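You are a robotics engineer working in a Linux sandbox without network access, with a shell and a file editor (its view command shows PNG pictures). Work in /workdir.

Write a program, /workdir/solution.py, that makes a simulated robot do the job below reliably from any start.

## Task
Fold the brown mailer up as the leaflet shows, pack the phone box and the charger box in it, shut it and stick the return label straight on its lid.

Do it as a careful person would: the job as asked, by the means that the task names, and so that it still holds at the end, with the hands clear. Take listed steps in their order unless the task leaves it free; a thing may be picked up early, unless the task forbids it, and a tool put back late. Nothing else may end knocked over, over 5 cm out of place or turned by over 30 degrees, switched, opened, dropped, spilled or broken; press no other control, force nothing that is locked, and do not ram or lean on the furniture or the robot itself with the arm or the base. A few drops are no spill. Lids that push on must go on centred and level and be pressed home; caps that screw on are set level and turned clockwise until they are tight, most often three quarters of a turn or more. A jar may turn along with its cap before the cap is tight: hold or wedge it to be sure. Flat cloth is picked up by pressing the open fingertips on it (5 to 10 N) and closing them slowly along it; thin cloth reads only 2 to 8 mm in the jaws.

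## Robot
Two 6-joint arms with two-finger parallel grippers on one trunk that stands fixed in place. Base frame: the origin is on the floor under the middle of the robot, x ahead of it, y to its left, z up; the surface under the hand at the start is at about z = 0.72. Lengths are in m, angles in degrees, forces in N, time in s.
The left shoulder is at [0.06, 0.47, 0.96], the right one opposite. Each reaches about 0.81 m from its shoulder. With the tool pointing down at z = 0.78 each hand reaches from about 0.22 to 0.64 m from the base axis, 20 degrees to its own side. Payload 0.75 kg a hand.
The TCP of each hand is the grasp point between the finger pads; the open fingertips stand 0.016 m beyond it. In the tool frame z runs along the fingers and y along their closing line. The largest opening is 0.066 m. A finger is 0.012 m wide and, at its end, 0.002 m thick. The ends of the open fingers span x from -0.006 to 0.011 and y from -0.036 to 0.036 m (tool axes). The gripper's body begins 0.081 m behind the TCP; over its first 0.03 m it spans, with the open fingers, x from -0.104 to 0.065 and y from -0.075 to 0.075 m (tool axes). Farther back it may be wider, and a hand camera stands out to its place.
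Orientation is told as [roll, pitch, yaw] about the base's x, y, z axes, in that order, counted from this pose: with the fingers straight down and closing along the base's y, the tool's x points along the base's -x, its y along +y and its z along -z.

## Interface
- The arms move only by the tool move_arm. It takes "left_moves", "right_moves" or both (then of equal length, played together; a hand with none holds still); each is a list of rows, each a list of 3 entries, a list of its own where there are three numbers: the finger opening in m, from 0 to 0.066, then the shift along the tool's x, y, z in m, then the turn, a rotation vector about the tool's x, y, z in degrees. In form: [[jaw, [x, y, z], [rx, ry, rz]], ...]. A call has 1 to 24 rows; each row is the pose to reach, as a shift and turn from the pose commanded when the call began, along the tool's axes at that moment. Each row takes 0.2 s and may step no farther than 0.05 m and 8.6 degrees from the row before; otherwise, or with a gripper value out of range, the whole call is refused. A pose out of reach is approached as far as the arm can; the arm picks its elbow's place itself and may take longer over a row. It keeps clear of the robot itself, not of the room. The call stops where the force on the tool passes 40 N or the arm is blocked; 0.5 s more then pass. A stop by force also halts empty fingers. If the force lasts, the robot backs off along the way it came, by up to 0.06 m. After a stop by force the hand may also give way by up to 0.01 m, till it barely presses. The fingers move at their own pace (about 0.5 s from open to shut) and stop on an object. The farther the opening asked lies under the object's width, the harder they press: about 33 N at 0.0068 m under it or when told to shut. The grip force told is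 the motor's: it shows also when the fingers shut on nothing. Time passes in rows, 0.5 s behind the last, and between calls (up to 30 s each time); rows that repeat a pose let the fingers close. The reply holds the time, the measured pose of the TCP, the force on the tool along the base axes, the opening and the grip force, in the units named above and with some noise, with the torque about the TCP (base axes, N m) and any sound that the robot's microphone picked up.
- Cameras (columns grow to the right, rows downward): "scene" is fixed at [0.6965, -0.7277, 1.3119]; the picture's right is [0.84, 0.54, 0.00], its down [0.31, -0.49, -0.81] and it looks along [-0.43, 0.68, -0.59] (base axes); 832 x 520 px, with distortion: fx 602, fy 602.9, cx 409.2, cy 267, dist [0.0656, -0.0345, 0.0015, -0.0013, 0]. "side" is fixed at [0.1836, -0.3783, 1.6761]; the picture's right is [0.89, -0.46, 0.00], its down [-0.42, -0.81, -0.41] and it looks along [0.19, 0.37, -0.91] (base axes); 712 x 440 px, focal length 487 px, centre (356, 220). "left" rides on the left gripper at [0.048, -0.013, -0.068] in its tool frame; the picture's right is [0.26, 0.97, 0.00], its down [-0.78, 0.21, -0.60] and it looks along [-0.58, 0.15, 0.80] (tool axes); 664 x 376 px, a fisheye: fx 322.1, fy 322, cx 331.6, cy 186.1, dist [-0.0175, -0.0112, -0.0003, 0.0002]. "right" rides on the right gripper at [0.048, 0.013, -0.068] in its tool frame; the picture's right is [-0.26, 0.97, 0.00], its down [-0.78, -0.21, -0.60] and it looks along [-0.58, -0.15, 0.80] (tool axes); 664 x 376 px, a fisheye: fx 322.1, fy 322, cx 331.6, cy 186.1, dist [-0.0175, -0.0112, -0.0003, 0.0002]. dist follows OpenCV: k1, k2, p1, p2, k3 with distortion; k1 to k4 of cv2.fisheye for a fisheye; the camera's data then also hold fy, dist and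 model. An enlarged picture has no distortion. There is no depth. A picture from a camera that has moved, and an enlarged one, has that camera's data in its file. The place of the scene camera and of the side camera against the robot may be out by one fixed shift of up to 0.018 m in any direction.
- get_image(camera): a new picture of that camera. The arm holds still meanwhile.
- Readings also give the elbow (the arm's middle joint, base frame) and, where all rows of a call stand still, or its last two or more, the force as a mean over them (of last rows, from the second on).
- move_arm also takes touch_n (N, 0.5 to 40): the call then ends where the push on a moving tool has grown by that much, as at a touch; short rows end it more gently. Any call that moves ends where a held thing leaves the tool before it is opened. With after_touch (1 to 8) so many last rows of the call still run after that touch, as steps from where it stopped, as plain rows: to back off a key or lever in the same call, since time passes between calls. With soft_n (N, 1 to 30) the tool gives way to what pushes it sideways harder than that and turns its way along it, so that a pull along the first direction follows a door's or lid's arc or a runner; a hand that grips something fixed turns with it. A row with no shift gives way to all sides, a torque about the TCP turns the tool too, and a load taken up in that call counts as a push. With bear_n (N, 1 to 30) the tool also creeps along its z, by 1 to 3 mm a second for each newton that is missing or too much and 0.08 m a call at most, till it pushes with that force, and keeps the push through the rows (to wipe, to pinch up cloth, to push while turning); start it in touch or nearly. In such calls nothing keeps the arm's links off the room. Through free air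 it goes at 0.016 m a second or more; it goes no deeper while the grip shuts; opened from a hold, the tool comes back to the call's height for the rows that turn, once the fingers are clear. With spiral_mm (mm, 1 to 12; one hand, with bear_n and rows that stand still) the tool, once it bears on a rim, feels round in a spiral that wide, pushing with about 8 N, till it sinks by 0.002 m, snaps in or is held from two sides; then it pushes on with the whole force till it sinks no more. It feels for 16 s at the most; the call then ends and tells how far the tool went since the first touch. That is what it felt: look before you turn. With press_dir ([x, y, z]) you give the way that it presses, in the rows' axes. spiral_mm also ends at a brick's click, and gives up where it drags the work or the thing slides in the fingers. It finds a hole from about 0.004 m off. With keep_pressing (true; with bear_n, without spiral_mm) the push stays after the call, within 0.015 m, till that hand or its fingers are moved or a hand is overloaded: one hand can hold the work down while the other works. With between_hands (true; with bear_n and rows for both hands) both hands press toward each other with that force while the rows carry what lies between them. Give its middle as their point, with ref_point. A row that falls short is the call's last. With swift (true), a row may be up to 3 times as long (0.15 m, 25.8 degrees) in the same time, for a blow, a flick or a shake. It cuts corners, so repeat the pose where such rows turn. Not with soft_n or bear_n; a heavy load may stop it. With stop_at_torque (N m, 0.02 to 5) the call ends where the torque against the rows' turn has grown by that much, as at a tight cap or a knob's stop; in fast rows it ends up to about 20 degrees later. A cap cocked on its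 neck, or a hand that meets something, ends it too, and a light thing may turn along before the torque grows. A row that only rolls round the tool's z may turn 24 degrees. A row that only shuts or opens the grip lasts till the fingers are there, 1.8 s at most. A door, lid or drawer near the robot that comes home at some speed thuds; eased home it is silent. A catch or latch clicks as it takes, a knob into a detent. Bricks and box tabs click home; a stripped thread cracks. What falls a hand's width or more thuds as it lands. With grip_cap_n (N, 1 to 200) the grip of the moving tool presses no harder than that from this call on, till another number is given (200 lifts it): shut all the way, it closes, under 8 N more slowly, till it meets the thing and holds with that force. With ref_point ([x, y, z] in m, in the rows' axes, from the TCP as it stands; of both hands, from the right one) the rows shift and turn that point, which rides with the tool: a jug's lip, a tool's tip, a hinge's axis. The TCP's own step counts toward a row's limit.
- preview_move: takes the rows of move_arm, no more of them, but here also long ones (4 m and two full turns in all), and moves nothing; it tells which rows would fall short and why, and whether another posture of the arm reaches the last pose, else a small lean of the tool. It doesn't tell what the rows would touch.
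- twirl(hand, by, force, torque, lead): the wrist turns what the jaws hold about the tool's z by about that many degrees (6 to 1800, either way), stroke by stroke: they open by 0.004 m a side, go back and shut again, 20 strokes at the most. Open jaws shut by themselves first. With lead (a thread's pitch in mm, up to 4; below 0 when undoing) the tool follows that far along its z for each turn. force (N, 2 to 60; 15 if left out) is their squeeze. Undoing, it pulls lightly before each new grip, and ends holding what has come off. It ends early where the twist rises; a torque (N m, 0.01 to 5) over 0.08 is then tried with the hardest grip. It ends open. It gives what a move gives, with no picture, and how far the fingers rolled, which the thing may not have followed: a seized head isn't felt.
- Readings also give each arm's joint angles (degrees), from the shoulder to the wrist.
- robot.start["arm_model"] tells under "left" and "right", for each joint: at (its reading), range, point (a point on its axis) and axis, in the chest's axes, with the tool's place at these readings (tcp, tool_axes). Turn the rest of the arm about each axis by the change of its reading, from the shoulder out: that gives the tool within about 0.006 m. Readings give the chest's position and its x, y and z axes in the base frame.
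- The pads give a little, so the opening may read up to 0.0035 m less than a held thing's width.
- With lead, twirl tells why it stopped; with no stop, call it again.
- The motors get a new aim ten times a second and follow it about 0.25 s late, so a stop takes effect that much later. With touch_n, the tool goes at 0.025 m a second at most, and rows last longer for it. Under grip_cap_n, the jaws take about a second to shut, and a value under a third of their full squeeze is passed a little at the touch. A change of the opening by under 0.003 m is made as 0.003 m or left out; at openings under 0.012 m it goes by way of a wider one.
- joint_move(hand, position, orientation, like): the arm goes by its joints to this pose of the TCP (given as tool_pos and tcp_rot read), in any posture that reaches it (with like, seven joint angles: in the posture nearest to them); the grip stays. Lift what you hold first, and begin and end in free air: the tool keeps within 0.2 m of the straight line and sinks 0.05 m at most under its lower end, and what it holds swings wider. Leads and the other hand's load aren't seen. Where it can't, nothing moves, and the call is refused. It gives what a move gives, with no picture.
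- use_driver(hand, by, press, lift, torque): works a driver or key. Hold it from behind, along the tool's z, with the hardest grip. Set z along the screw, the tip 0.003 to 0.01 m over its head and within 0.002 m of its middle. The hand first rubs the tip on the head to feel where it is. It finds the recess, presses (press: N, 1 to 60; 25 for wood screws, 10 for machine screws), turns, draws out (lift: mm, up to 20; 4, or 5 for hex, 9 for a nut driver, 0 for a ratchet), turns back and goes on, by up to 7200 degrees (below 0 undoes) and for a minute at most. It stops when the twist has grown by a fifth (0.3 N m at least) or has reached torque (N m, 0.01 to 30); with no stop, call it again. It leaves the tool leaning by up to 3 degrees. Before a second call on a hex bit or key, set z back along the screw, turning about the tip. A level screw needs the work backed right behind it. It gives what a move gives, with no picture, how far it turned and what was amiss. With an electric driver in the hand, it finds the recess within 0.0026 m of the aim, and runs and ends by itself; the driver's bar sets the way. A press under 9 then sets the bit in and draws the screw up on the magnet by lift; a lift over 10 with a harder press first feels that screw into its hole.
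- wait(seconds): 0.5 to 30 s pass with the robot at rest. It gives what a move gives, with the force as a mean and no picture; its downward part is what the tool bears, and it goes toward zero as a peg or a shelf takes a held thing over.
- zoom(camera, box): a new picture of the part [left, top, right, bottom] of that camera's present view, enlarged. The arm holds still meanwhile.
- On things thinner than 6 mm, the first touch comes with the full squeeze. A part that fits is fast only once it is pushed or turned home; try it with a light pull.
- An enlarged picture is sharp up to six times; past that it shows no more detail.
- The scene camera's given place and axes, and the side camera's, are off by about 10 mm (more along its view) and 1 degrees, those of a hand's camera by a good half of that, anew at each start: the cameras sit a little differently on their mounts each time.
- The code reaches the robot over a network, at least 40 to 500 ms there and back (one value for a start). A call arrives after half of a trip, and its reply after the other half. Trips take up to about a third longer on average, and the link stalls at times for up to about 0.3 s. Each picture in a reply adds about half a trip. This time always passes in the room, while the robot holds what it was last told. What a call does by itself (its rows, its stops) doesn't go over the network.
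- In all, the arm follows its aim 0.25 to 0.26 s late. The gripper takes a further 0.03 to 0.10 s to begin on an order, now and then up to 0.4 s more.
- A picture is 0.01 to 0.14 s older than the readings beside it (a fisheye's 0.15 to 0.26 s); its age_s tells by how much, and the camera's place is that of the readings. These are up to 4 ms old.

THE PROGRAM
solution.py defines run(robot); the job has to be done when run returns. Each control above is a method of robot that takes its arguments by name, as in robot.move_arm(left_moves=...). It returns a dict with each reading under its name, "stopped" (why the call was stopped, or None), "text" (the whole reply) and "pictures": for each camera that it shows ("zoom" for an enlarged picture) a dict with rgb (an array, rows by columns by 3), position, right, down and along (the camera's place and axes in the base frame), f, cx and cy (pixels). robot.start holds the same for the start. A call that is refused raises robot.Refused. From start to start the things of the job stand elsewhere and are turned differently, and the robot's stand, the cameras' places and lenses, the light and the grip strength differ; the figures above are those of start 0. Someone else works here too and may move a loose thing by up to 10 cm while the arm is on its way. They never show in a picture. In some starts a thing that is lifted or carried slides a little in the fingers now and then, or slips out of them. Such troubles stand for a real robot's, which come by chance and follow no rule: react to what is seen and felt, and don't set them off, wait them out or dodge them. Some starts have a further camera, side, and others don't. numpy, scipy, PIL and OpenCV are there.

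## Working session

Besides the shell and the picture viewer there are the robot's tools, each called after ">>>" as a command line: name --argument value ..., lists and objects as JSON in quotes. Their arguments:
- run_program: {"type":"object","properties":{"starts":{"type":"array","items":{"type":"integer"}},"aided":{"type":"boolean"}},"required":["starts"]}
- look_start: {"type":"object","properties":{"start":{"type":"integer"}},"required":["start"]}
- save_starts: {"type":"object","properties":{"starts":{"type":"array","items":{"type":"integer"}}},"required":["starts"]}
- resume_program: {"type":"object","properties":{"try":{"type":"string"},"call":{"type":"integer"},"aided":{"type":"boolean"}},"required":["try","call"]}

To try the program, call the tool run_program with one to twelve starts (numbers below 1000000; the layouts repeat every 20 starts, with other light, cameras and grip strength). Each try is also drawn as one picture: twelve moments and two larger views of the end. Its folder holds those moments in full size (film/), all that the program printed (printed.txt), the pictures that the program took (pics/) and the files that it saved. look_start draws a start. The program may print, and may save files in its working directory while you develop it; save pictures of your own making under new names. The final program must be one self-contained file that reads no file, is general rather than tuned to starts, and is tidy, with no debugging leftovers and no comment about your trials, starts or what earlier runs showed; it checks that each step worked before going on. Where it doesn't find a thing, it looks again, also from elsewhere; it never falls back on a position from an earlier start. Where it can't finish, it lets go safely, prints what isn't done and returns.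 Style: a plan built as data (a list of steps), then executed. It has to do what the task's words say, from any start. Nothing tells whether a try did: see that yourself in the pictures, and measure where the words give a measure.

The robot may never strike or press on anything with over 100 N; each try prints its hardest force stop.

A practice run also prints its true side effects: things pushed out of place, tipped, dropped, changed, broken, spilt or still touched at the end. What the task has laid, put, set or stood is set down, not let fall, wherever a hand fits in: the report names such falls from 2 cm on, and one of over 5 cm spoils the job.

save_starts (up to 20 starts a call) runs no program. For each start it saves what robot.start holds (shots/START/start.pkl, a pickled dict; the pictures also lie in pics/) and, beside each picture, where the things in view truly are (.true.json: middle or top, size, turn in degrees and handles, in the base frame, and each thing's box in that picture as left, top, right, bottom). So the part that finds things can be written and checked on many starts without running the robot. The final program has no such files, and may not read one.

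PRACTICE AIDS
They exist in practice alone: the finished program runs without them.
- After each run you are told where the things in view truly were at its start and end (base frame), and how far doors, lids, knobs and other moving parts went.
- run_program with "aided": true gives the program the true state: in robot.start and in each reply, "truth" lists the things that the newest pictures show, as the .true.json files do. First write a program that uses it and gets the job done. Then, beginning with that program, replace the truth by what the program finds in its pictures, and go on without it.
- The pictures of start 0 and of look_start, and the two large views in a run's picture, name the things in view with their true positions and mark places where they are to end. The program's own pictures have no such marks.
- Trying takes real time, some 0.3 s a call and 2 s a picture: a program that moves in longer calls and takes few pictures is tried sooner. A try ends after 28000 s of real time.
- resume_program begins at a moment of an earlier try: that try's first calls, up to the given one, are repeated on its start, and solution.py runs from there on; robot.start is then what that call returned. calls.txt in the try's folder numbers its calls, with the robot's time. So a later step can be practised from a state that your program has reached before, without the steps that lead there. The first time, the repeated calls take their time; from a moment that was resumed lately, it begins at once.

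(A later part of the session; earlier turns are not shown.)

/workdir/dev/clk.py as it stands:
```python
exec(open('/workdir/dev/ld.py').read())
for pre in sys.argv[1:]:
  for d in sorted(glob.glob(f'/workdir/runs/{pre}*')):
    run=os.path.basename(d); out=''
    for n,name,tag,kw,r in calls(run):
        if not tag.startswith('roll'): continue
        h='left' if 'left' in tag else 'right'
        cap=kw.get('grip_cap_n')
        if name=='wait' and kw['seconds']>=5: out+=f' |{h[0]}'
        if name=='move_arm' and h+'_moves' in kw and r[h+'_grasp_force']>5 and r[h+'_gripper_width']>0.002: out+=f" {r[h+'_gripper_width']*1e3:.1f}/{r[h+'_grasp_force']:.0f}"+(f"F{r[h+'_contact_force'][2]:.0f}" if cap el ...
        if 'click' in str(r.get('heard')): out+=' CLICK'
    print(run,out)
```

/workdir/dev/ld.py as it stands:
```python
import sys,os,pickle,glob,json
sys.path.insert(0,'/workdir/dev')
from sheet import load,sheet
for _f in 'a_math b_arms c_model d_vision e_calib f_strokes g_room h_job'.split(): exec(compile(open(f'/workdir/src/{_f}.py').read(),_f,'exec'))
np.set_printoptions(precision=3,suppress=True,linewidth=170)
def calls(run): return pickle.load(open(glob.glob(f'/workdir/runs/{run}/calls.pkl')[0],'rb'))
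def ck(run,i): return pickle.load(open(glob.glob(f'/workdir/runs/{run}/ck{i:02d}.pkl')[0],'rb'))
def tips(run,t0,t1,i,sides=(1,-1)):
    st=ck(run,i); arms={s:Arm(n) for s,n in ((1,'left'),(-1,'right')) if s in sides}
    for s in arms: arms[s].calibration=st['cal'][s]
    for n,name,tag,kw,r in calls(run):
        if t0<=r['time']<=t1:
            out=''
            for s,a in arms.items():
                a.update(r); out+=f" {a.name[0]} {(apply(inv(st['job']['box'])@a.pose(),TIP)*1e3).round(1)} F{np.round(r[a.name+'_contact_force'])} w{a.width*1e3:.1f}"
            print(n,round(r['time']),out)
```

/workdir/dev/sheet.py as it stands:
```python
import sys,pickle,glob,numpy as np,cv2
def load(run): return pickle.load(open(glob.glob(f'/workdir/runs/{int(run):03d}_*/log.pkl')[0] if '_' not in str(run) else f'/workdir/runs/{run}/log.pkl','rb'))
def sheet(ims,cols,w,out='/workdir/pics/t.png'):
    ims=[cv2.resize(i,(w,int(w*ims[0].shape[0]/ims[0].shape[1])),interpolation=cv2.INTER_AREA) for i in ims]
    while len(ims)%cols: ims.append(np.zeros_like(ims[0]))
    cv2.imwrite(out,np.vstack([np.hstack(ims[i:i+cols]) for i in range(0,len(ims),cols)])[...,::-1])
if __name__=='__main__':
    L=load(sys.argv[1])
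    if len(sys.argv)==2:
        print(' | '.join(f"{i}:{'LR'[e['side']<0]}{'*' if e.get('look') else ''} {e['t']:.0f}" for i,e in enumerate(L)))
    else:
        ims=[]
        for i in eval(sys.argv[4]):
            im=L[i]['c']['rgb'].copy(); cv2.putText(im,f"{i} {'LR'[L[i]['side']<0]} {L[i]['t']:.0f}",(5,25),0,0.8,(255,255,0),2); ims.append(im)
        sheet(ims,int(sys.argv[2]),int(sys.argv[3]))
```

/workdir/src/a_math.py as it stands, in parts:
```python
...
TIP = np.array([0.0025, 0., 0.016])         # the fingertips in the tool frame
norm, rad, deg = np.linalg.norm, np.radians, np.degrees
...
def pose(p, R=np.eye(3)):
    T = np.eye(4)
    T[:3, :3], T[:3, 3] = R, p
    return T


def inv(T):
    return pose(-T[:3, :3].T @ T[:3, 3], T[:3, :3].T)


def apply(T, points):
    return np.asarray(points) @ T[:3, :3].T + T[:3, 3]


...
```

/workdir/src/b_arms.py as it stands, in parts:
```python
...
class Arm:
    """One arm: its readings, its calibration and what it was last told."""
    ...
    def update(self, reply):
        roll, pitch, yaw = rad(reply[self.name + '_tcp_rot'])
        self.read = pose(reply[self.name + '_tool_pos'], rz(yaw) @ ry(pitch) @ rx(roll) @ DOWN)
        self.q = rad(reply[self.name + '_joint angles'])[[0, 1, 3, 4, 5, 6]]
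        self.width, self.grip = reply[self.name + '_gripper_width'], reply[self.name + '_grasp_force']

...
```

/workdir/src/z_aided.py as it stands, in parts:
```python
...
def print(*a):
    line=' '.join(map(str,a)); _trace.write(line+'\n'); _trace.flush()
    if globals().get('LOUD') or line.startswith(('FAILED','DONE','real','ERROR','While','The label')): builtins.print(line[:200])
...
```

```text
truly, parts that move: brown mailer right outer wall turns from 90 (shut) to 0 (open) degrees: -0 at the start, -0.2 to 90.4 on the way, 89.6 at the end; brown mailer right wall top turns from 90 (shut) to 0 (open) degrees: 0 at the start, -0.5 to 97.8 on the way, 94.8 at the end; brown mailer left inner wall turns from 90 (shut) to 0 (open) degrees: 0 at the start, 0 to 111.4 on the way, 89.9 at the end; brown mailer right back ear turns from 90 (shut) to 0 (open) degrees: 0 at the start, -28.5 to 172 on the way, 89.5 at the end; brown mailer left wall top turns from 90 (shut) to 0 (open) degrees: 0 at the start, -0.3 to 96.2 on the way, 89.5 at the end; brown mailer right inner wall turns from 90 (shut) to 0 (open) degrees: 0 at the start, 0 to 108.9 on the way, 85 at the end; brown mailer right front ear turns from 90 (shut) to 0 (open) degrees: -0 at the start, -29.3 to 149.4 on the way, 89.5 at the end; brown mailer left outer wall turns from 90 (shut) to 0 (open) degrees: -0 at the start, -3.7 to 90.5 on the way, 89.5 at the end
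DONE @ 789
real 961

start 36: the program ran to its end; ended at 1555 s after 754 calls; force stops 0; side effects: none; picture: runs/096_start36/film.png
truly, at the start (base frame, m): brown mailer middle [0.332, 0.109, 0.721], turned -75.0 degrees; phone box middle [0.606, 0.345, 0.729], turned 110.0 degrees; brown mailer inside top [0.336, 0.11, 0.723], turned -75.0 degrees; charger box middle [0.371, 0.387, 0.729], turned 49.0 degrees; return label middle [0.522, -0.174, 0.795], turned -90.0 degrees; brown mailer right wall top middle [0.373, -0.046, 0.721], turned to 0.0 degrees (shut 90.0, open 0.0); brown mailer right outer wall middle [0.364, -0.015, 0.721], turned to -0.0 degrees (shut 90.0, open 0.0); brown mailer right inner wall middle [0.381, -0.078, 0.721], turned to 0.0 degrees (shut 90.0, open 0.0); brown mailer right front ear middle [0.28, -0.028, 0.721], turned to -0.0 degrees (shut 90.0, open 0.0); brown mailer right back ear middle [0.444, 0.015, 0.721], turned to 0.0 degrees (shut 90.0, open 0.0); brown mailer left inner wall middle [0.283, 0.296, 0.721], turned to 0.0 degrees (shut 90.0, open 0.0); brown mailer left back ear middle [0.384, 0.247, 0.721], turned to 0.0 degrees (shut 90.0, open 0.0); brown mailer left wall top middle [0.291, 0.265, 0.721], turned to 0.0 degrees (shut 90.0, open 0.0); brown mailer front wall middle [0.249, 0.088, 0.721], turned to 0.0 degrees (shut 90.0, open 0.0); brown mailer left outer wall middle [0.3, 0.233, 0.721], turned to -0.0 degrees (shut 90.0, open 0.0); brown mailer left lid wing middle [0.47, 0.258, 0.721], turned to 0.0 degrees (shut 90.0, open 0.0)
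truly, at the end (base frame, m): brown mailer middle [0.402, -0.003, 0.721], turned -90.0 degrees; phone box middle [0.412, 0.0, 0.732], turned 89.0 degrees; brown mailer inside top [0.406, -0.003, 0.723], turned -90.0 degrees; charger box middle [0.403, 0.0, 0.75], turned -90.0 degrees; return label middle [0.404, -0.025, 0.78], turned -89.0 degrees; silver charging socket middle [0.405, -0.305, 0.722], turned -90.0 degrees; brown mailer left wall top middle [0.402, 0.092, 0.781], turned to 89.6 degrees (shut 90.0, open 0.0); brown mailer right wall top middle [0.402, -0.098, 0.78], turned to 94.7 degrees (shut 90.0, open 0.0); blue battery cover middle [0.325, -0.31, 0.724], turned -90.0 degrees; red earpiece middle [0.405, -0.355, 0.722], turned -90.0 degrees; white display middle [0.475, -0.33, 0.722], turned -90.0 degrees; brown mailer left outer wall middle [0.402, 0.095, 0.751], turned to 89.5 degrees (shut 90.0, open 0.0); brown mailer right outer wall middle [0.402, -0.102, 0.751], turned to 89.6 degrees (shut 90.0, open 0.0); brown mailer left lid wing middle [0.403, 0.084, 0.757], turned to 88.9 degrees (shut 90.0, open 0.0); brown mailer left inner wall middle [0.402, 0.088, 0.752], turned to 89.7 degrees (shut 90.0, open 0.0); brown mailer right lid wing middle [0.403, -0.091, 0.756], turned to 88.6 degrees (shut 90.0, open 0.0)
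truly, parts that move: brown mailer right wall top turns from 90 (shut) to 0 (open) degrees: 0 at the start, -0.5 to 95.1 on the way, 94.7 at the end; brown mailer right outer wall turns from 90 (shut) to 0 (open) degrees: -0 at the start, -2.3 to 90.3 on the way, 89.6 at the end; brown mailer right inner wall turns from 90 (shut) to 0 (open) degrees: 0 at the start, 0 to 105 on the way, 84.9 at the end; brown mailer right front ear turns from 90 (shut) to 0 (open) degrees: -0 at the start, -17.4 to 164.4 on the way, 89.5 at the end; brown mailer right back ear turns from 90 (shut) to 0 (open) degrees: 0 at the start, -11.9 to 152.4 on the way, 89.5 at the end; brown mailer left inner wall turns from 90 (shut) to 0 (open) degrees: 0 at the start, 0 to 110.3 on the way, 89.7 at the end; brown mailer left back ear turns from 90 (shut) to 0 (open) degrees: 0 at the start, -26 to 159.4 on the way, 89.5 at the end; brown mailer left wall top turns from 90 (shut) to 0 (open) degrees: 0 at the start, -0.3 to 90.7 on the way, 89.6 at the end
DONE @ 754
real 970

start 39: the program ran to its end; ended at 1505 s after 796 calls; force stops 0; side effects: none; picture: runs/096_start39/film.png
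truly, at the start (base frame, m): brown mailer middle [0.336, -0.048, 0.721], turned -86.0 degrees; phone box middle [0.507, 0.196, 0.729], turned 116.0 degrees; brown mailer inside top [0.34, -0.048, 0.723], turned -86.0 degrees; charger box middle [0.275, 0.219, 0.729], turned -125.0 degrees; return label middle [0.404, -0.301, 0.795], turned -118.0 degrees; brown mailer left inner wall middle [0.324, 0.144, 0.721], turned to 0.0 degrees (shut 90.0, open 0.0); brown mailer left wall top middle [0.326, 0.112, 0.721], turned to 0.0 degrees (shut 90.0, open 0.0); brown mailer left back ear middle [0.413, 0.077, 0.721], turned to 0.0 degrees (shut 90.0, open 0.0); brown mailer left outer wall middle [0.328, 0.079, 0.721], turned to -0.0 degrees (shut 90.0, open 0.0); brown mailer left lid wing middle [0.5, 0.071, 0.721], turned to 0.0 degrees (shut 90.0, open 0.0); brown mailer right wall top middle [0.347, -0.209, 0.721], turned to 0.0 degrees (shut 90.0, open 0.0); brown mailer right outer wall middle [0.345, -0.176, 0.721], turned to -0.0 degrees (shut 90.0, open 0.0); brown mailer left front ear middle [0.244, 0.066, 0.721], turned to -0.0 degrees (shut 90.0, open 0.0); label feeder middle [0.442, -0.321, 0.757], turned -118.0 degrees; brown mailer right inner wall middle [0.349, -0.241, 0.721], turned to 0.0 degrees (shut 90.0, open 0.0); brown mailer right back ear middle [0.429, -0.162, 0.721], turned to 0.0 degrees (shut 90.0, open 0.0)
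truly, at the end (base frame, m): brown mailer middle [0.398, 0.003, 0.721], turned -82.0 degrees; phone box middle [0.409, 0.007, 0.732], turned 96.0 degrees; brown mailer inside top [0.402, 0.004, 0.723], turned -82.0 degrees; charger box middle [0.4, 0.006, 0.75], turned -82.0 degrees; return label middle [0.405, -0.018, 0.78], turned -81.0 degrees; label feeder middle [0.442, -0.321, 0.757], turned -118.0 degrees; brown mailer left wall top middle [0.384, 0.097, 0.781], turned to 89.1 degrees (shut 90.0, open 0.0); brown mailer right wall top middle [0.412, -0.091, 0.78], turned to 94.1 degrees (shut 90.0, open 0.0); brown mailer left outer wall middle [0.384, 0.101, 0.751], turned to 89.5 degrees (shut 90.0, open 0.0); brown mailer right outer wall middle [0.413, -0.094, 0.751], turned to 89.6 degrees (shut 90.0, open 0.0); brown mailer left lid wing middle [0.386, 0.09, 0.757], turned to 88.9 degrees (shut 90.0, open 0.0); brown mailer left inner wall middle [0.385, 0.094, 0.752], turned to 90.2 degrees (shut 90.0, open 0.0); brown mailer left front ear middle [0.352, 0.093, 0.75], turned to 89.5 degrees (shut 90.0, open 0.0); brown mailer left back ear middle [0.415, 0.102, 0.749], turned to 89.5 degrees (shut 90.0, open 0.0); brown mailer right lid wing middle [0.411, -0.083, 0.756], turned to 88.9 degrees (shut 90.0, open 0.0); brown mailer right inner wall middle [0.411, -0.087, 0.751], turned to 85.2 degrees (shut 90.0, open 0.0)
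truly, parts that move: brown mailer left inner wall turns from 90 (shut) to 0 (open) degrees: 0 at the start, 0 to 111.6 on the way, 90.2 at the end; brown mailer left wall top turns from 90 (shut) to 0 (open) degrees: 0 at the start, -0.3 to 96.8 on the way, 89.1 at the end; brown mailer left back ear turns from 90 (shut) to 0 (open) degrees: 0 at the start, -29 to 156.8 on the way, 89.5 at the end; brown mailer left outer wall turns from 90 (shut) to 0 (open) degrees: -0 at the start, -0.2 to 90.5 on the way, 89.5 at the end; brown mailer left lid wing turns from 90 (shut) to 0 (open) degrees: 0 at the start, -0.1 to 95 on the way, 88.9 at the end; brown mailer right wall top turns from 90 (shut) to 0 (open) degrees: 0 at the start, -0.5 to 97.7 on the way, 94.1 at the end; brown mailer right outer wall turns from 90 (shut) to 0 (open) degrees: -0 at the start, -3.5 to 90.3 on the way, 89.6 at the end; brown mailer left front ear turns from 90 (shut) to 0 (open) degrees: -0 at the start, -25.4 to 165.3 on the way, 89.5 at the end
DONE @ 796
real 942

start 40: the program ran to its end; ended at 1204 s after 710 calls; force stops 0; side effects: pa box on the floor; pa charger on the floor; picture: runs/096_start40/film.png
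truly, at the start (base frame, m): brown mailer middle [0.232, -0.017, 0.721], turned -86.0 degrees; phone box middle [0.59, 0.134, 0.729], turned -25.0 degrees; brown mailer inside top [0.236, -0.017, 0.723], turned -86.0 degrees; charger box middle [0.458, 0.197, 0.729], turned -1.0 degrees; return label middle [0.398, -0.395, 0.795], turned -94.0 degrees; brown mailer left lid wing middle [0.396, 0.102, 0.721], turned to 0.0 degrees (shut 90.0, open 0.0); brown mailer left back ear middle [0.309, 0.108, 0.721], turned to 0.0 degrees (shut 90.0, open 0.0); brown mailer left wall top middle [0.221, 0.144, 0.721], turned to 0.0 degrees (shut 90.0, open 0.0); brown mailer lid middle [0.402, -0.006, 0.721], turned to -0.0 degrees (shut 90.0, open 0.0); brown mailer left inner wall middle [0.219, 0.176, 0.721], turned to 0.0 degrees (shut 90.0, open 0.0); brown mailer left outer wall middle [0.224, 0.111, 0.721], turned to -0.0 degrees (shut 90.0, open 0.0); brown mailer back wall middle [0.318, -0.011, 0.721], turned to -0.0 degrees (shut 90.0, open 0.0); brown mailer tuck flap middle [0.482, -0.001, 0.721], turned to -0.0 degrees (shut 90.0, open 0.0); brown mailer right back ear middle [0.324, -0.131, 0.721], turned to 0.0 degrees (shut 90.0, open 0.0); brown mailer right wall top middle [0.242, -0.178, 0.721], turned to 0.0 degrees (shut 90.0, open 0.0); brown mailer right outer wall middle [0.24, -0.145, 0.721], turned to -0.0 degrees (shut 90.0, open 0.0)
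truly, at the end (base frame, m): brown mailer middle [0.597, 0.268, 0.001], turned -63.0 degrees; phone box middle [0.59, 0.134, 0.729], turned -25.0 degrees; brown mailer inside top [0.601, 0.27, 0.003], turned -63.0 degrees; charger box middle [0.229, 0.388, 0.02], turned -177.0 degrees; return label middle [0.398, -0.395, 0.795], turned -94.0 degrees; label feeder middle [0.441, -0.398, 0.757], turned -94.0 degrees
truly, parts that move: brown mailer left lid wing turns from 90 (shut) to 0 (open) degrees: 0 at the start, -1.4 to 0.7 on the way, -1.2 at the end; brown mailer left back ear turns from 90 (shut) to 0 (open) degrees: 0 at the start, -21 to 172 on the way, 89.5 at the end; brown mailer left wall top turns from 90 (shut) to 0 (open) degrees: 0 at the start, -0.5 to 98.4 on the way, 89.9 at the end; brown mailer lid turns from 90 (shut) to 0 (open) degrees: -0 at the start, -2.7 to 0.2 on the way, -0.9 at the end; brown mailer left inner wall turns from 90 (shut) to 0 (open) degrees: 0 at the start, 0 to 110.2 on the way, 89.4 at the end; brown mailer left outer wall turns from 90 (shut) to 0 (open) degrees: -0 at the start, -3.7 to 90.5 on the way, 89.5 at the end; brown mailer back wall turns from 90 (shut) to 0 (open) degrees: -0 at the start, -0.1 to 89.8 on the way, 89.4 at the end; brown mailer tuck flap turns from 90 (shut) to 0 (open) degrees: -0 at the start, -0 to -0 on the way, -0 at the end
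While trying to pack the phone box: something is in the left hand's way
While trying to pack the phone box: the mailer does not look as it should
While trying to pack the phone box: the mailer does not look as it should
While trying to pack the phone box: the mailer does not look as it should
FAILED pack the phone box
real 886

start 43: the program ran to its end; ended at 1713 s after 903 calls; force stops 0; side effects: none; picture: runs/096_start43/film.png
truly, at the start (base frame, m): brown mailer middle [0.291, 0.025, 0.721], turned -67.0 degrees; phone box middle [0.612, 0.268, 0.729], turned 71.0 degrees; brown mailer inside top [0.295, 0.027, 0.723], turned -67.0 degrees; charger box middle [0.291, 0.282, 0.729], turned -110.0 degrees; return label middle [0.421, -0.241, 0.795], turned -73.0 degrees; brown mailer right outer wall middle [0.341, -0.092, 0.721], turned to -0.0 degrees (shut 90.0, open 0.0); brown mailer right front ear middle [0.26, -0.118, 0.721], turned to -0.0 degrees (shut 90.0, open 0.0); brown mailer front wall middle [0.212, -0.008, 0.721], turned to 0.0 degrees (shut 90.0, open 0.0); brown mailer right wall top middle [0.354, -0.123, 0.721], turned to 0.0 degrees (shut 90.0, open 0.0); brown mailer left lid wing middle [0.406, 0.192, 0.721], turned to 0.0 degrees (shut 90.0, open 0.0); brown mailer left back ear middle [0.322, 0.169, 0.721], turned to 0.0 degrees (shut 90.0, open 0.0); brown mailer right back ear middle [0.416, -0.052, 0.721], turned to 0.0 degrees (shut 90.0, open 0.0); brown mailer right inner wall middle [0.367, -0.152, 0.721], turned to 0.0 degrees (shut 90.0, open 0.0); brown mailer back wall middle [0.37, 0.059, 0.721], turned to -0.0 degrees (shut 90.0, open 0.0); brown mailer left wall top middle [0.228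, 0.173, 0.721], turned to 0.0 degrees (shut 90.0, open 0.0); brown mailer left outer wall middle [0.241, 0.143, 0.721], turned to -0.0 degrees (shut 90.0, open 0.0)
truly, at the end (base frame, m): brown mailer middle [0.412, 0.0, 0.721], turned -89.0 degrees; phone box middle [0.423, 0.002, 0.732], turned 91.0 degrees; brown mailer inside top [0.416, 0.0, 0.723], turned -89.0 degrees; charger box middle [0.411, 0.002, 0.75], turned -90.0 degrees; return label middle [0.416, -0.023, 0.78], turned -89.0 degrees; label feeder middle [0.463, -0.228, 0.757], turned -73.0 degrees; brown mailer left wall top middle [0.41, 0.095, 0.78], turned to 90.7 degrees (shut 90.0, open 0.0); brown mailer right wall top middle [0.414, -0.095, 0.78], turned to 91.9 degrees (shut 90.0, open 0.0); brown mailer left outer wall middle [0.41, 0.099, 0.751], turned to 89.5 degrees (shut 90.0, open 0.0); brown mailer right outer wall middle [0.414, -0.098, 0.751], turned to 89.5 degrees (shut 90.0, open 0.0); silver charging socket middle [0.355, -0.355, 0.722], turned -90.0 degrees; brown mailer left lid wing middle [0.411, 0.087, 0.757], turned to 88.9 degrees (shut 90.0, open 0.0); brown mailer left inner wall middle [0.41, 0.091, 0.751], turned to 88.6 degrees (shut 90.0, open 0.0); brown mailer left front ear middle [0.378, 0.095, 0.75], turned to 89.5 degrees (shut 90.0, open 0.0); brown mailer right lid wing middle [0.414, -0.087, 0.756], turned to 88.9 degrees (shut 90.0, open 0.0); brown mailer right inner wall middle [0.414, -0.091, 0.751], turned to 87.4 degrees (shut 90.0, open 0.0)
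truly, parts that move: brown mailer right outer wall turns from 90 (shut) to 0 (open) degrees: -0 at the start, -3.2 to 90.4 on the way, 89.5 at the end; brown mailer right front ear turns from 90 (shut) to 0 (open) degrees: -0 at the start, -25.4 to 149 on the way, 89.5 at the end; brown mailer front wall turns from 90 (shut) to 0 (open) degrees: 0 at the start, 0 to 145.4 on the way, 89.3 at the end; brown mailer right wall top turns from 90 (shut) to 0 (open) degrees: 0 at the start, -0.1 to 97.2 on the way, 91.9 at the end; brown mailer left lid wing turns from 90 (shut) to 0 (open) degrees: 0 at the start, -0.3 to 95 on the way, 88.9 at the end; brown mailer left back ear turns from 90 (shut) to 0 (open) degrees: 0 at the start, -28.2 to 160.7 on the way, 89.5 at the end; brown mailer right back ear turns from 90 (shut) to 0 (open) degrees: 0 at the start, -20.7 to 156.5 on the way, 89.5 at the end; brown mailer right inner wall turns from 90 (shut) to 0 (open) degrees: 0 at the start, -0.2 to 119.8 on the way, 87.4 at the end
DONE @ 903
real 1035

start 46: the program ran to its end; ended at 1857 s after 909 calls; force stops 0; side effects: none; picture: runs/096_start46/film.png
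truly, at the start (base frame, m): brown mailer middle [0.268, 0.11, 0.721], turned -76.0 degrees; phone box middle [0.468, 0.361, 0.729], turned -170.0 degrees; brown mailer inside top [0.272, 0.111, 0.723], turned -76.0 degrees; charger box middle [0.34, 0.324, 0.729], turned -48.0 degrees; return label middle [0.443, -0.177, 0.795], turned -80.0 degrees; brown mailer right back ear middle [0.379, 0.014, 0.721], turned to 0.0 degrees (shut 90.0, open 0.0); brown mailer right wall top middle [0.306, -0.046, 0.721], turned to 0.0 degrees (shut 90.0, open 0.0); brown mailer right outer wall middle [0.299, -0.014, 0.721], turned to -0.0 degrees (shut 90.0, open 0.0); brown mailer right inner wall middle [0.314, -0.077, 0.721], turned to 0.0 degrees (shut 90.0, open 0.0); brown mailer left lid wing middle [0.408, 0.257, 0.721], turned to 0.0 degrees (shut 90.0, open 0.0); brown mailer right lid wing middle [0.46, 0.046, 0.721], turned to 0.0 degrees (shut 90.0, open 0.0); brown mailer right front ear middle [0.214, -0.027, 0.721], turned to -0.0 degrees (shut 90.0, open 0.0); brown mailer left back ear middle [0.321, 0.247, 0.721], turned to 0.0 degrees (shut 90.0, open 0.0); brown mailer back wall middle [0.352, 0.131, 0.721], turned to -0.0 degrees (shut 90.0, open 0.0); label feeder middle [0.485, -0.17, 0.757], turned -80.0 degrees; brown mailer left inner wall middle [0.221, 0.298, 0.721], turned to 0.0 degrees (shut 90.0, open 0.0)
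truly, at the end (base frame, m): brown mailer middle [0.408, 0.043, 0.721], turned -82.0 degrees; phone box middle [0.419, 0.046, 0.732], turned 98.0 degrees; charger box middle [0.41, 0.044, 0.75], turned -82.0 degrees; return label middle [0.415, 0.022, 0.78], turned -82.0 degrees; label feeder middle [0.485, -0.17, 0.757], turned -80.0 degrees; brown mailer left wall top middle [0.395, 0.138, 0.781], turned to 89.6 degrees (shut 90.0, open 0.0); brown mailer right wall top middle [0.421, -0.051, 0.78], turned to 94.0 degrees (shut 90.0, open 0.0); brown mailer left outer wall middle [0.394, 0.141, 0.751], turned to 89.5 degrees (shut 90.0, open 0.0); brown mailer right outer wall middle [0.421, -0.054, 0.751], turned to 89.6 degrees (shut 90.0, open 0.0); brown mailer left lid wing middle [0.397, 0.13, 0.757], turned to 88.9 degrees (shut 90.0, open 0.0); brown mailer left inner wall middle [0.395, 0.134, 0.752], turned to 89.7 degrees (shut 90.0, open 0.0); brown mailer left back ear middle [0.426, 0.142, 0.749], turned to 89.5 degrees (shut 90.0, open 0.0); brown mailer left front ear middle [0.363, 0.133, 0.75], turned to 89.5 degrees (shut 90.0, open 0.0); brown mailer right lid wing middle [0.421, -0.043, 0.756], turned to 88.9 degrees (shut 90.0, open 0.0); brown mailer right inner wall middle [0.42, -0.047, 0.751], turned to 85.3 degrees (shut 90.0, open 0.0); brown mailer right front ear middle [0.389, -0.055, 0.75], turned to 89.5 degrees (shut 90.0, open 0.0)
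truly, parts that move: brown mailer right back ear turns from 90 (shut) to 0 (open) degrees: 0 at the start, -20.4 to 167.5 on the way, 89.5 at the end; brown mailer right wall top turns from 90 (shut) to 0 (open) degrees: 0 at the start, -0.3 to 97.2 on the way, 94 at the end; brown mailer right outer wall turns from 90 (shut) to 0 (open) degrees: -0 at the start, -3.7 to 90.4 on the way, 89.6 at the end; brown mailer right inner wall turns from 90 (shut) to 0 (open) degrees: 0 at the start, 0 to 110.1 on the way, 85.3 at the end; brown mailer left lid wing turns from 90 (shut) to 0 (open) degrees: 0 at the start, 0 to 97.9 on the way, 88.9 at the end; brown mailer right lid wing turns from 90 (shut) to 0 (open) degrees: 0 at the start, -1.4 to 95.5 on the way, 88.9 at the end; brown mailer right front ear turns from 90 (shut) to 0 (open) degrees: -0 at the start, -27.9 to 169.2 on the way, 89.5 at the end; brown mailer left back ear turns from 90 (shut) to 0 (open) degrees: 0 at the start, -28.1 to 163.5 on the way, 89.5 at the end
DONE @ 909
real 1116

start 48: the program ran to its end; ended at 1777 s after 955 calls; force stops 0; side effects: none; picture: runs/096_start48/film.png
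truly, at the start (base frame, m): brown mailer middle [0.291, 0.025, 0.721], turned -82.0 degrees; phone box middle [0.619, 0.236, 0.729], turned 107.0 degrees; brown mailer inside top [0.295, 0.026, 0.723], turned -82.0 degrees; charger box middle [0.382, 0.28, 0.729], turned -125.0 degrees; return label middle [0.442, -0.299, 0.795], turned -64.0 degrees; brown mailer left lid wing middle [0.445, 0.156, 0.721], turned to 0.0 degrees (shut 90.0, open 0.0); brown mailer left back ear middle [0.358, 0.155, 0.721], turned to 0.0 degrees (shut 90.0, open 0.0); brown mailer right outer wall middle [0.309, -0.102, 0.721], turned to -0.0 degrees (shut 90.0, open 0.0); brown mailer right back ear middle [0.391, -0.082, 0.721], turned to 0.0 degrees (shut 90.0, open 0.0); brown mailer right wall top middle [0.313, -0.134, 0.721], turned to 0.0 degrees (shut 90.0, open 0.0); brown mailer right inner wall middle [0.318, -0.166, 0.721], turned to 0.0 degrees (shut 90.0, open 0.0); brown mailer back wall middle [0.376, 0.037, 0.721], turned to -0.0 degrees (shut 90.0, open 0.0); brown mailer left inner wall middle [0.264, 0.216, 0.721], turned to 0.0 degrees (shut 90.0, open 0.0); brown mailer left wall top middle [0.269, 0.184, 0.721], turned to 0.0 degrees (shut 90.0, open 0.0); brown mailer right front ear middle [0.224, -0.105, 0.721], turned to -0.0 degrees (shut 90.0, open 0.0); brown mailer left outer wall middle [0.273, 0.152, 0.721], turned to -0.0 degrees (shut 90.0, open 0.0)
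truly, at the end (base frame, m): brown mailer middle [0.403, -0.006, 0.721], turned -84.0 degrees; phone box middle [0.415, -0.008, 0.732], turned 94.0 degrees; charger box middle [0.403, -0.006, 0.75], turned 94.0 degrees; return label middle [0.405, -0.028, 0.78], turned -84.0 degrees; label feeder middle [0.481, -0.281, 0.757], turned -65.0 degrees; brown mailer right wall top middle [0.413, -0.101, 0.78], turned to 93.4 degrees (shut 90.0, open 0.0); brown mailer left wall top middle [0.392, 0.089, 0.781], turned to 87.9 degrees (shut 90.0, open 0.0); brown mailer right outer wall middle [0.414, -0.104, 0.751], turned to 89.6 degrees (shut 90.0, open 0.0); brown mailer left outer wall middle [0.392, 0.092, 0.751], turned to 89.5 degrees (shut 90.0, open 0.0); brown mailer right lid wing middle [0.413, -0.093, 0.757], turned to 88.3 degrees (shut 90.0, open 0.0); brown mailer right front ear middle [0.382, -0.104, 0.75], turned to 89.5 degrees (shut 90.0, open 0.0); brown mailer right inner wall middle [0.413, -0.097, 0.751], turned to 86.5 degrees (shut 90.0, open 0.0); brown mailer right back ear middle [0.444, -0.097, 0.749], turned to 89.5 degrees (shut 90.0, open 0.0); brown mailer left lid wing middle [0.394, 0.081, 0.757], turned to 88.9 degrees (shut 90.0, open 0.0); brown mailer left inner wall middle [0.393, 0.085, 0.752], turned to 91.5 degrees (shut 90.0, open 0.0); brown mailer left back ear middle [0.423, 0.092, 0.749], turned to 89.5 degrees (shut 90.0, open 0.0)
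truly, parts that move: brown mailer left lid wing turns from 90 (shut) to 0 (open) degrees: 0 at the start, -0.7 to 95.4 on the way, 88.9 at the end; brown mailer left back ear turns from 90 (shut) to 0 (open) degrees: 0 at the start, -29.4 to 163.4 on the way, 89.5 at the end; brown mailer right outer wall turns from 90 (shut) to 0 (open) degrees: -0 at the start, -4.4 to 90.4 on the way, 89.6 at the end; brown mailer right back ear turns from 90 (shut) to 0 (open) degrees: 0 at the start, -22 to 152.5 on the way, 89.5 at the end; brown mailer right wall top turns from 90 (shut) to 0 (open) degrees: 0 at the start, -0.3 to 97.2 on the way, 93.4 at the end; brown mailer right inner wall turns from 90 (shut) to 0 (open) degrees: 0 at the start, 0 to 119.7 on the way, 86.5 at the end; brown mailer back wall turns from 90 (shut) to 0 (open) degrees: -0 at the start, -0.2 to 145.6 on the way, 90.9 at the end; brown mailer left inner wall turns from 90 (shut) to 0 (open) degrees: 0 at the start, 0 to 110.9 on the way, 91.5 at the end
While trying to crease the tuck flap: the left hand does not hold what it should
DONE @ 955
real 1074

start 54: the program ran to its end; ended at 2028 s after 1081 calls; force stops 0; side effects: none; picture: runs/096_start54/film.png
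truly, at the start (base frame, m): brown mailer middle [0.276, 0.034, 0.721], turned -64.0 degrees; phone box middle [0.5, 0.26, 0.729], turned 172.0 degrees; brown mailer inside top [0.279, 0.036, 0.723], turned -64.0 degrees; charger box middle [0.534, 0.361, 0.729], turned -98.0 degrees; return label middle [0.308, -0.256, 0.795], turned -99.0 degrees; brown mailer right outer wall middle [0.332, -0.081, 0.721], turned to -0.0 degrees (shut 90.0, open 0.0); brown mailer right wall top middle [0.347, -0.11, 0.721], turned to 0.0 degrees (shut 90.0, open 0.0); brown mailer right back ear middle [0.405, -0.036, 0.721], turned to 0.0 degrees (shut 90.0, open 0.0); brown mailer right inner wall middle [0.361, -0.139, 0.721], turned to 0.0 degrees (shut 90.0, open 0.0); brown mailer right front ear middle [0.253, -0.111, 0.721], turned to -0.0 degrees (shut 90.0, open 0.0); brown mailer left lid wing middle [0.381, 0.207, 0.721], turned to 0.0 degrees (shut 90.0, open 0.0); brown mailer back wall middle [0.353, 0.072, 0.721], turned to -0.0 degrees (shut 90.0, open 0.0); label feeder middle [0.351, -0.263, 0.757], turned -99.0 degrees; brown mailer right lid wing middle [0.477, 0.013, 0.721], turned to 0.0 degrees (shut 90.0, open 0.0); brown mailer front wall middle [0.199, -0.004, 0.721], turned to 0.0 degrees (shut 90.0, open 0.0); brown mailer left back ear middle [0.298, 0.179, 0.721], turned to 0.0 degrees (shut 90.0, open 0.0)
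truly, at the end (base frame, m): brown mailer middle [0.398, 0.034, 0.721], turned -73.0 degrees; phone box middle [0.407, 0.039, 0.732], turned 106.0 degrees; charger box middle [0.395, 0.033, 0.75], turned 107.0 degrees; return label middle [0.401, 0.01, 0.78], turned -73.0 degrees; label feeder middle [0.351, -0.262, 0.757], turned -99.0 degrees; brown mailer right wall top middle [0.426, -0.058, 0.78], turned to 94.0 degrees (shut 90.0, open 0.0); brown mailer left wall top middle [0.371, 0.125, 0.781], turned to 89.3 degrees (shut 90.0, open 0.0); brown mailer right outer wall middle [0.427, -0.061, 0.751], turned to 89.6 degrees (shut 90.0, open 0.0); brown mailer right front ear middle [0.395, -0.067, 0.75], turned to 89.5 degrees (shut 90.0, open 0.0); brown mailer right lid wing middle [0.424, -0.05, 0.756], turned to 88.9 degrees (shut 90.0, open 0.0); brown mailer right inner wall middle [0.425, -0.054, 0.751], turned to 85.3 degrees (shut 90.0, open 0.0); brown mailer left outer wall middle [0.37, 0.128, 0.751], turned to 89.5 degrees (shut 90.0, open 0.0); brown mailer left back ear middle [0.401, 0.134, 0.749], turned to 89.6 degrees (shut 90.0, open 0.0); brown mailer left lid wing middle [0.374, 0.118, 0.757], turned to 88.9 degrees (shut 90.0, open 0.0); brown mailer left inner wall middle [0.372, 0.121, 0.752], turned to 90.0 degrees (shut 90.0, open 0.0); grey keypad middle [0.455, -0.38, 0.723], turned -90.0 degrees
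truly, parts that move: brown mailer right outer wall turns from 90 (shut) to 0 (open) degrees: -0 at the start, -3.4 to 90.4 on the way, 89.6 at the end; brown mailer right wall top turns from 90 (shut) to 0 (open) degrees: 0 at the start, -0.2 to 97.8 on the way, 94 at the end; brown mailer right back ear turns from 90 (shut) to 0 (open) degrees: 0 at the start, -19.9 to 172 on the way, 89.5 at the end; brown mailer right inner wall turns from 90 (shut) to 0 (open) degrees: 0 at the start, -0.1 to 103.2 on the way, 85.3 at the end; brown mailer right front ear turns from 90 (shut) to 0 (open) degrees: -0 at the start, -27.5 to 172 on the way, 89.5 at the end; brown mailer left lid wing turns from 90 (shut) to 0 (open) degrees: 0 at the start, -1.4 to 97.7 on the way, 88.9 at the end; brown mailer back wall turns from 90 (shut) to 0 (open) degrees: -0 at the start, -0.1 to 91.3 on the way, 91 at the end; brown mailer right lid wing turns from 90 (shut) to 0 (open) degrees: 0 at the start, -0.6 to 94.3 on the way, 88.9 at the end
While trying to pack the charger box: the left hand does not hold what it should
While trying to pack the charger box: the charger box has moved
DONE @ 1081
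real 1192
```

```bash
cd /workdir; sed -n '/^11 roll/,$p' runs/096_start40/trace.txt | cut -c1-170 | head -30
```

```text
11 roll the right side over @478
  plan 3 opt0 [ 0.365 -0.02 ] -8 tow=None gap 99 margin 43 lee 10 things 4
   ! 884 heard: click, click
  904s #56 front=92 front_earR=84 outerR=92 topR=88 innerR=100 | moved [-3  0] 0 
  931s #58  | moved [2 0] 0  innerR!90
12 pack the phone box @527
  938s #60 front_earR=90 back_earR=90 innerR=90 | moved [0 1] 0 
  plan 91 opt0 [0.405 0.02 ] 8 tow=0 gap 52 margin 6 lee 1 things 4
  970s #62  | moved [-1  1] 0 
  plan 61 opt0 [0.404 0.021] 8 tow=None gap 48 margin 5 lee 2 things 4
    grasp 12 [ 0.21  0.   -0.98] 58
    settle 1007s [2.] [6.]
    at [('perform', 454), ('do_arrive', 506)] call 579 t 1009 #65
   ! 1018 heard: thud
   ! 1021 heard: thud
While trying to pack the phone box: something is in the left hand's way
    at [('pack', 1975), ('perform', 454), ('do_arrive', 506)] call 591 t 1027 #67
    search (misfit 1.000)
    search (misfit 1.000)
    search (misfit 1.000)
  1053s #73  | moved [-290  100] -32 m100.0
    search (misfit 1.000)
    search (misfit 1.000)
    search (misfit 1.000)
  1079s #79  | moved [-55 122] 0 m100.0
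While trying to pack the phone box: the mailer does not look as it should
    at [('pack', 1966), ('<lambda>', 2143), ('_', 2159)] call 626 t 1079 #81
    search (misfit 1.000)
    search (misfit 1.000)
    search (misfit 1.000)
```

View /workdir/runs/096_start40/film.png

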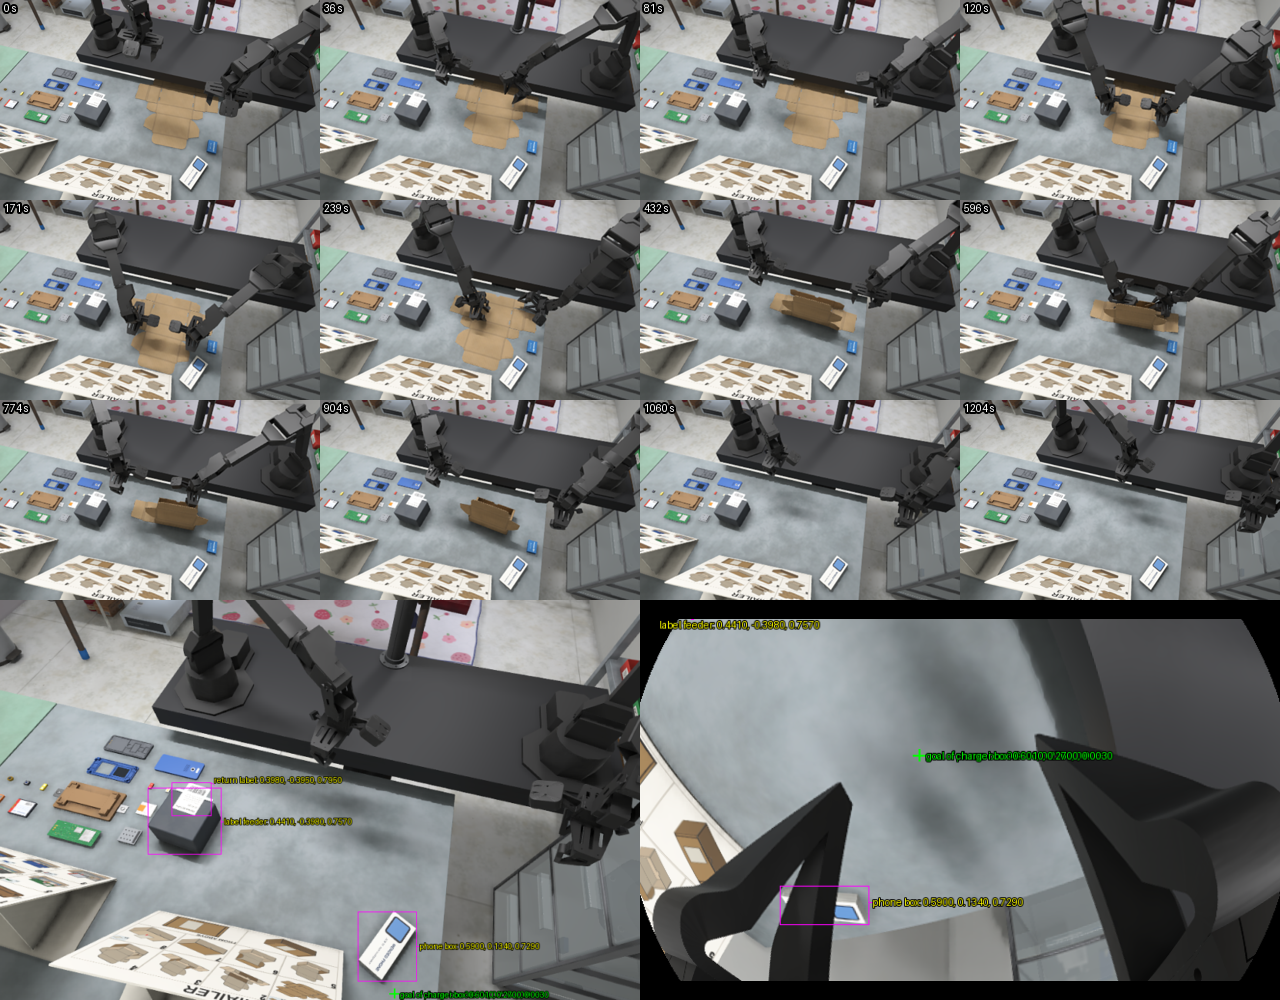

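```bash
cd /workdir; cat > /tmp/a.py <<'E'
exec(open('/workdir/dev/ld.py').read())
run='096_start40'
L=pickle.load(open(f'/workdir/runs/{run}/log.pkl','rb'))
box=L[62]['box']; st=ck(run,12); a=Arm('left'); a.calibration=st['cal'][1]
for n,name,tag,kw,r in calls(run):
    if 990<=r['time']<=1024:
        a.update(r); T=inv(box)@a.pose(); print(n,name[:5],round(r['time']),(apply(T,TIP)*1e3).round().astype(int),T[:3,2].round(2),'F',np.round(r['left_contact_force']).astype(int),f'w{a.width*1e3:.1f}',deg(a.q).round().astype(int),len(kw.get('left_moves',[])))
E
python3 /tmp/a.py; python3 dev/sheet.py 096_start40 2 600 "[65,66]"
```

```text
568 move_ 990 [204  80   3] [ 0.17 -0.12 -0.98] F [-7  4  1] w57.5 [32 69 35  0 66  7] 5
569 move_ 993 [147 120  99] [ 0.16 -0.1  -0.98] F [ 8 -4 -4] w57.5 [33 43 69  0 60  8] 10
570 move_ 994 [148 247 101] [ 0.16 -0.11 -0.98] F [ 6 -2 -4] w57.5 [20 29 93  3 49 -5] 5
571 joint 996 [-29 247 108] [ 0.19  0.21 -0.96] F [ 3 -3 -4] w57.5 [ 45  15 117 -18  55 -22] 0
572 move_ 1001 [ -6 -12  72] [ 0.2   0.21 -0.96] F [-7 11  0] w57.5 [ 58  65  31 -14  93 -22] 21
573 move_ 1002 [ -5 -12  69] [ 0.2   0.22 -0.96] F [0 1 0] w57.5 [ 58  67  27 -14  95 -22] 2
574 move_ 1003 [ -5 -11  64] [ 0.2   0.22 -0.95] F [ 5 -7 -4] w57.5 [ 58  67  29 -14  94 -22] 2
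575 move_ 1004 [ -6 -13  70] [ 0.2   0.21 -0.96] F [ 5 -8 -4] w57.5 [ 58  66  30 -14  93 -22] 2
576 move_ 1005 [ -6 -13  70] [ 0.2   0.21 -0.96] F [-1  2 -3] w57.5 [ 58  66  30 -14  93 -22] 2
577 move_ 1006 [ -5 -14  74] [ 0.2   0.21 -0.96] F [-4  6 -3] w57.5 [ 58  66  29 -14  94 -22] 2
578 move_ 1007 [ -3 -14  78] [ 0.21  0.21 -0.96] F [-6 10  0] w57.5 [ 58  67  27 -14  95 -22] 2
579 move_ 1009 [ 7 -9 36] [ 0.22  0.19 -0.96] F [-5  3  6] w57.5 [ 57  67  34 -14  86 -21] 8
580 wait 1010 [ 7 -9 36] [ 0.22  0.19 -0.96] F [-4  4  6] w57.5 [ 57  67  34 -14  86 -21] 0
583 move_ 1012 [  7 -10  37] [ 0.22  0.19 -0.96] F [ 5 -9 -4] w57.5 [ 57  67  34 -14  86 -21] 4
584 move_ 1013 [ 7 -9 36] [ 0.21  0.19 -0.96] F [-3  5 -2] w57.5 [ 57  67  35 -14  86 -21] 3
585 move_ 1014 [ 6 -7 36] [ 0.21  0.19 -0.96] F [0 0 1] w57.5 [ 57  67  35 -14  86 -21] 3
586 move_ 1017 [  4 246  36] [ 0.21  0.2  -0.96] F [ 3 -3 -4] w57.5 [ 42  27 115 -24  44 -20] 9
587 joint 1018 [147 251 106] [ 0.17 -0.11 -0.98] F [-4  2 -2] w57.5 [20 28 94  3 49 -6] 0
588 move_ 1021 [203  81  32] [ 0.17 -0.11 -0.98] F [-9  5 -1] w57.5 [32 66 36  0 69  7] 9
589 move_ 1023 [204  81   6] [ 0.17 -0.11 -0.98] F [-8  5  1] w57.5 [32 69 35  0 67  7] 6
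```

View /workdir/pics/t.png

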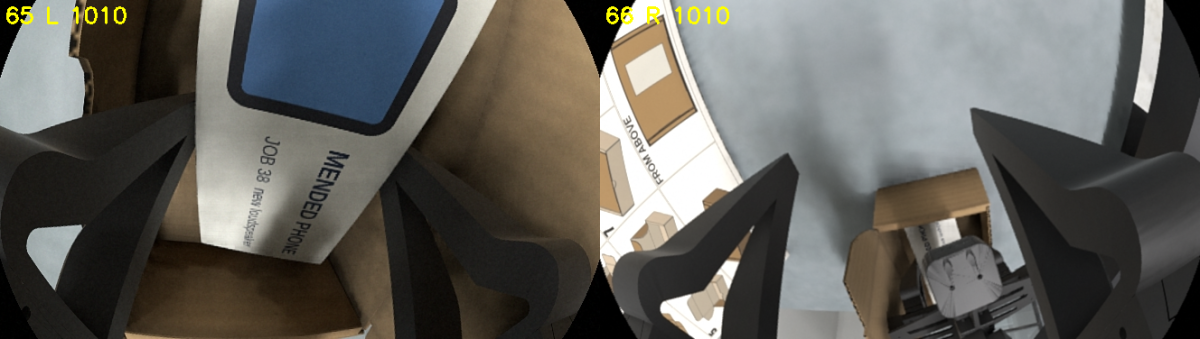

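```bash
cd /workdir; sed -n '/^13 pack/,/^14/p' runs/096_start54/trace.txt | cut -c1-130; sed -n '/^14 fold/,/^16/p' runs/096_start48/trace.txt | cut -c1-130; grep -h "plan [0-9][0-9][0-9]\|search\|refused" runs/096_start{32,33,35,36,39,43,46,48,54}/trace.txt | cut -c1-110; python3 dev/clk.py 096 | cut -c1-130
```

```text
13 pack the charger box @755
  1460s #81  | moved [ 0 -1] 0 
    in box: charger 0.46 [7. 3.] 98.4
  plan 9 opt0 [0.403 0.004] 9 tow=None gap 81 margin 4 lee 11 things 3
    grasp 0 [ 0.  0. -1.] 40
While trying to pack the charger box: the left hand does not hold what it should
    at [('pack', 1974), ('perform', 454), ('do_feel', 501)] call 775 t 1484 #84
  1497s #86  | moved [0 0] 0 
  1502s #88  | moved [0 0] 0 
    in box: charger 0.47 [7. 4.] -78.3
  plan 9 opt0 [0.403 0.004] 9 tow=None gap 81 margin 4 lee 11 things 3
    seen charger [0.466 0.356] -111.0
While trying to pack the charger box: the charger box has moved
    at [('pack', 1971), ('<lambda>', 2143), ('_', 2187)] call 804 t 1522 #93
  1528s #95  | moved [0 0] 0 
  1534s #97  | moved [0 0] 0 
    in box: charger 0.47 [7. 3.] -81.6
  plan 9 opt0 [0.403 0.004] 9 tow=None gap 81 margin 4 lee 11 things 3
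    grasp 0 [ 0.  0. -1.] 40
  1590s #100  | moved [0 0] 0 
    in box: charger 0.79 [-3.  1.] -83.6
14 fold the wings in @849
14 fold the wings in @679
  plan 9 opt0 [ 0.403 -0.003] 7 tow=None gap 99 margin 4 lee 14 things 2
  1362s #78 lid=67 wingL=86 wingR=88 | moved [-7 -1] 2 
15 crease the tuck flap @723
  plan 3 opt0 [ 0.396 -0.005] 10 tow=None gap 99 margin 46 lee 18 things 2
While trying to crease the tuck flap: the left hand does not hold what it should
    at [('crease_tuck', 2001), ('work', 1781), ('perform', 454)] call 736 t 1389 #80
  1412s #84 wingR=82 | moved [63 25] -39 
  plan 29 opt0 [0.39 0.  ] 0 tow=1 gap 99 margin 69 lee 18 things 2
  1461s #86  | moved [-2 -7] 1 
  plan 1 opt0 [ 0.389 -0.007] 1 tow=None gap 99 margin 62 lee 19 things 2
  1522s #88 lid=50 tuck=56 wingR=87 | moved [ 2 -3] -1 
16 tuck the flap in @808
  plan 114 opt0 [0.345 0.14 ] 16 tow=0 gap 24 margin 9 lee 3 things 4
   refused joint_move it found no way there; nothing moved
   refused joint_move it found no way there; nothing moved
   refused joint_move it found no way there; nothing moved
   refused joint_move it found no way there; nothing moved
   refused joint_move it found no way there; nothing moved
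  plan 135 opt1 [ 0.31 -0.04] -8 tow=0 gap 2 margin -0 lee 17 things 4
  plan 135 opt1 [ 0.31 -0.04] -8 tow=0 gap 2 margin -0 lee 17 things 3
  plan 100 opt0 [0.44 0.23] -24 tow=0 gap 22 margin 16 lee 1 things 3
  plan 156 opt1 [ 0.31 -0.04] -8 tow=0 gap 2 margin -0 lee 17 things 4
  plan 156 opt1 [ 0.31 -0.04] -8 tow=0 gap 2 margin -0 lee 17 things 3
  plan 129 opt0 [0.44 0.23] -24 tow=0 gap 22 margin 16 lee 1 things 3
  plan 129 opt1 [ 0.31  -0.039] -8 tow=None gap 2 margin -1 lee 17 things 4
  plan 129 opt1 [ 0.31  -0.039] -8 tow=None gap 2 margin -1 lee 17 things 3
  plan 129 opt1 [ 0.31  -0.039] -8 tow=None gap 2 margin -1 lee 17 things 3
096_start32  |l 8.4/33 8.7/13F19 CLICK |r 8.4/34 8.7/12F19 CLICK
096_start33  |l 8.2/33 8.8/13F16 CLICK |r 8.3/33 8.8/12F17 CLICK
096_start35  |l 8.2/33 8.7/13F16 CLICK |r 8.2/33 8.7/13F17 CLICK
096_start36  |l 8.3/24 8.8/12F14 CLICK |r 8.5/22 8.8/12F14 CLICK
096_start39  |l 8.1/33 8.7/12F16 CLICK |r 8.4/33 8.7/11F13 CLICK
096_start40  |l 8.2/32 8.8/12F18 CLICK |r 8.5/33 8.8/12F16 CLICK
096_start43  |l 8.3/31 9.0/11F18 CLICK |r 11.5/31 8.3/31 9.3/31 8.3/32 9.0/11F16 CLICK
096_start46  |l 8.4/33 8.8/13F17 CLICK |r 8.0/33 8.8/12F19 CLICK
096_start48  |l 8.2/33 8.8/13F15 CLICK |r 12.9/33 13.9/33 9.2/33 8.3/33 8.8/13F15 CLICK
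096_start54  |l 8.2/33 9.0/13F16 CLICK |r 8.6/33 9.0/12F16 CLICK
```

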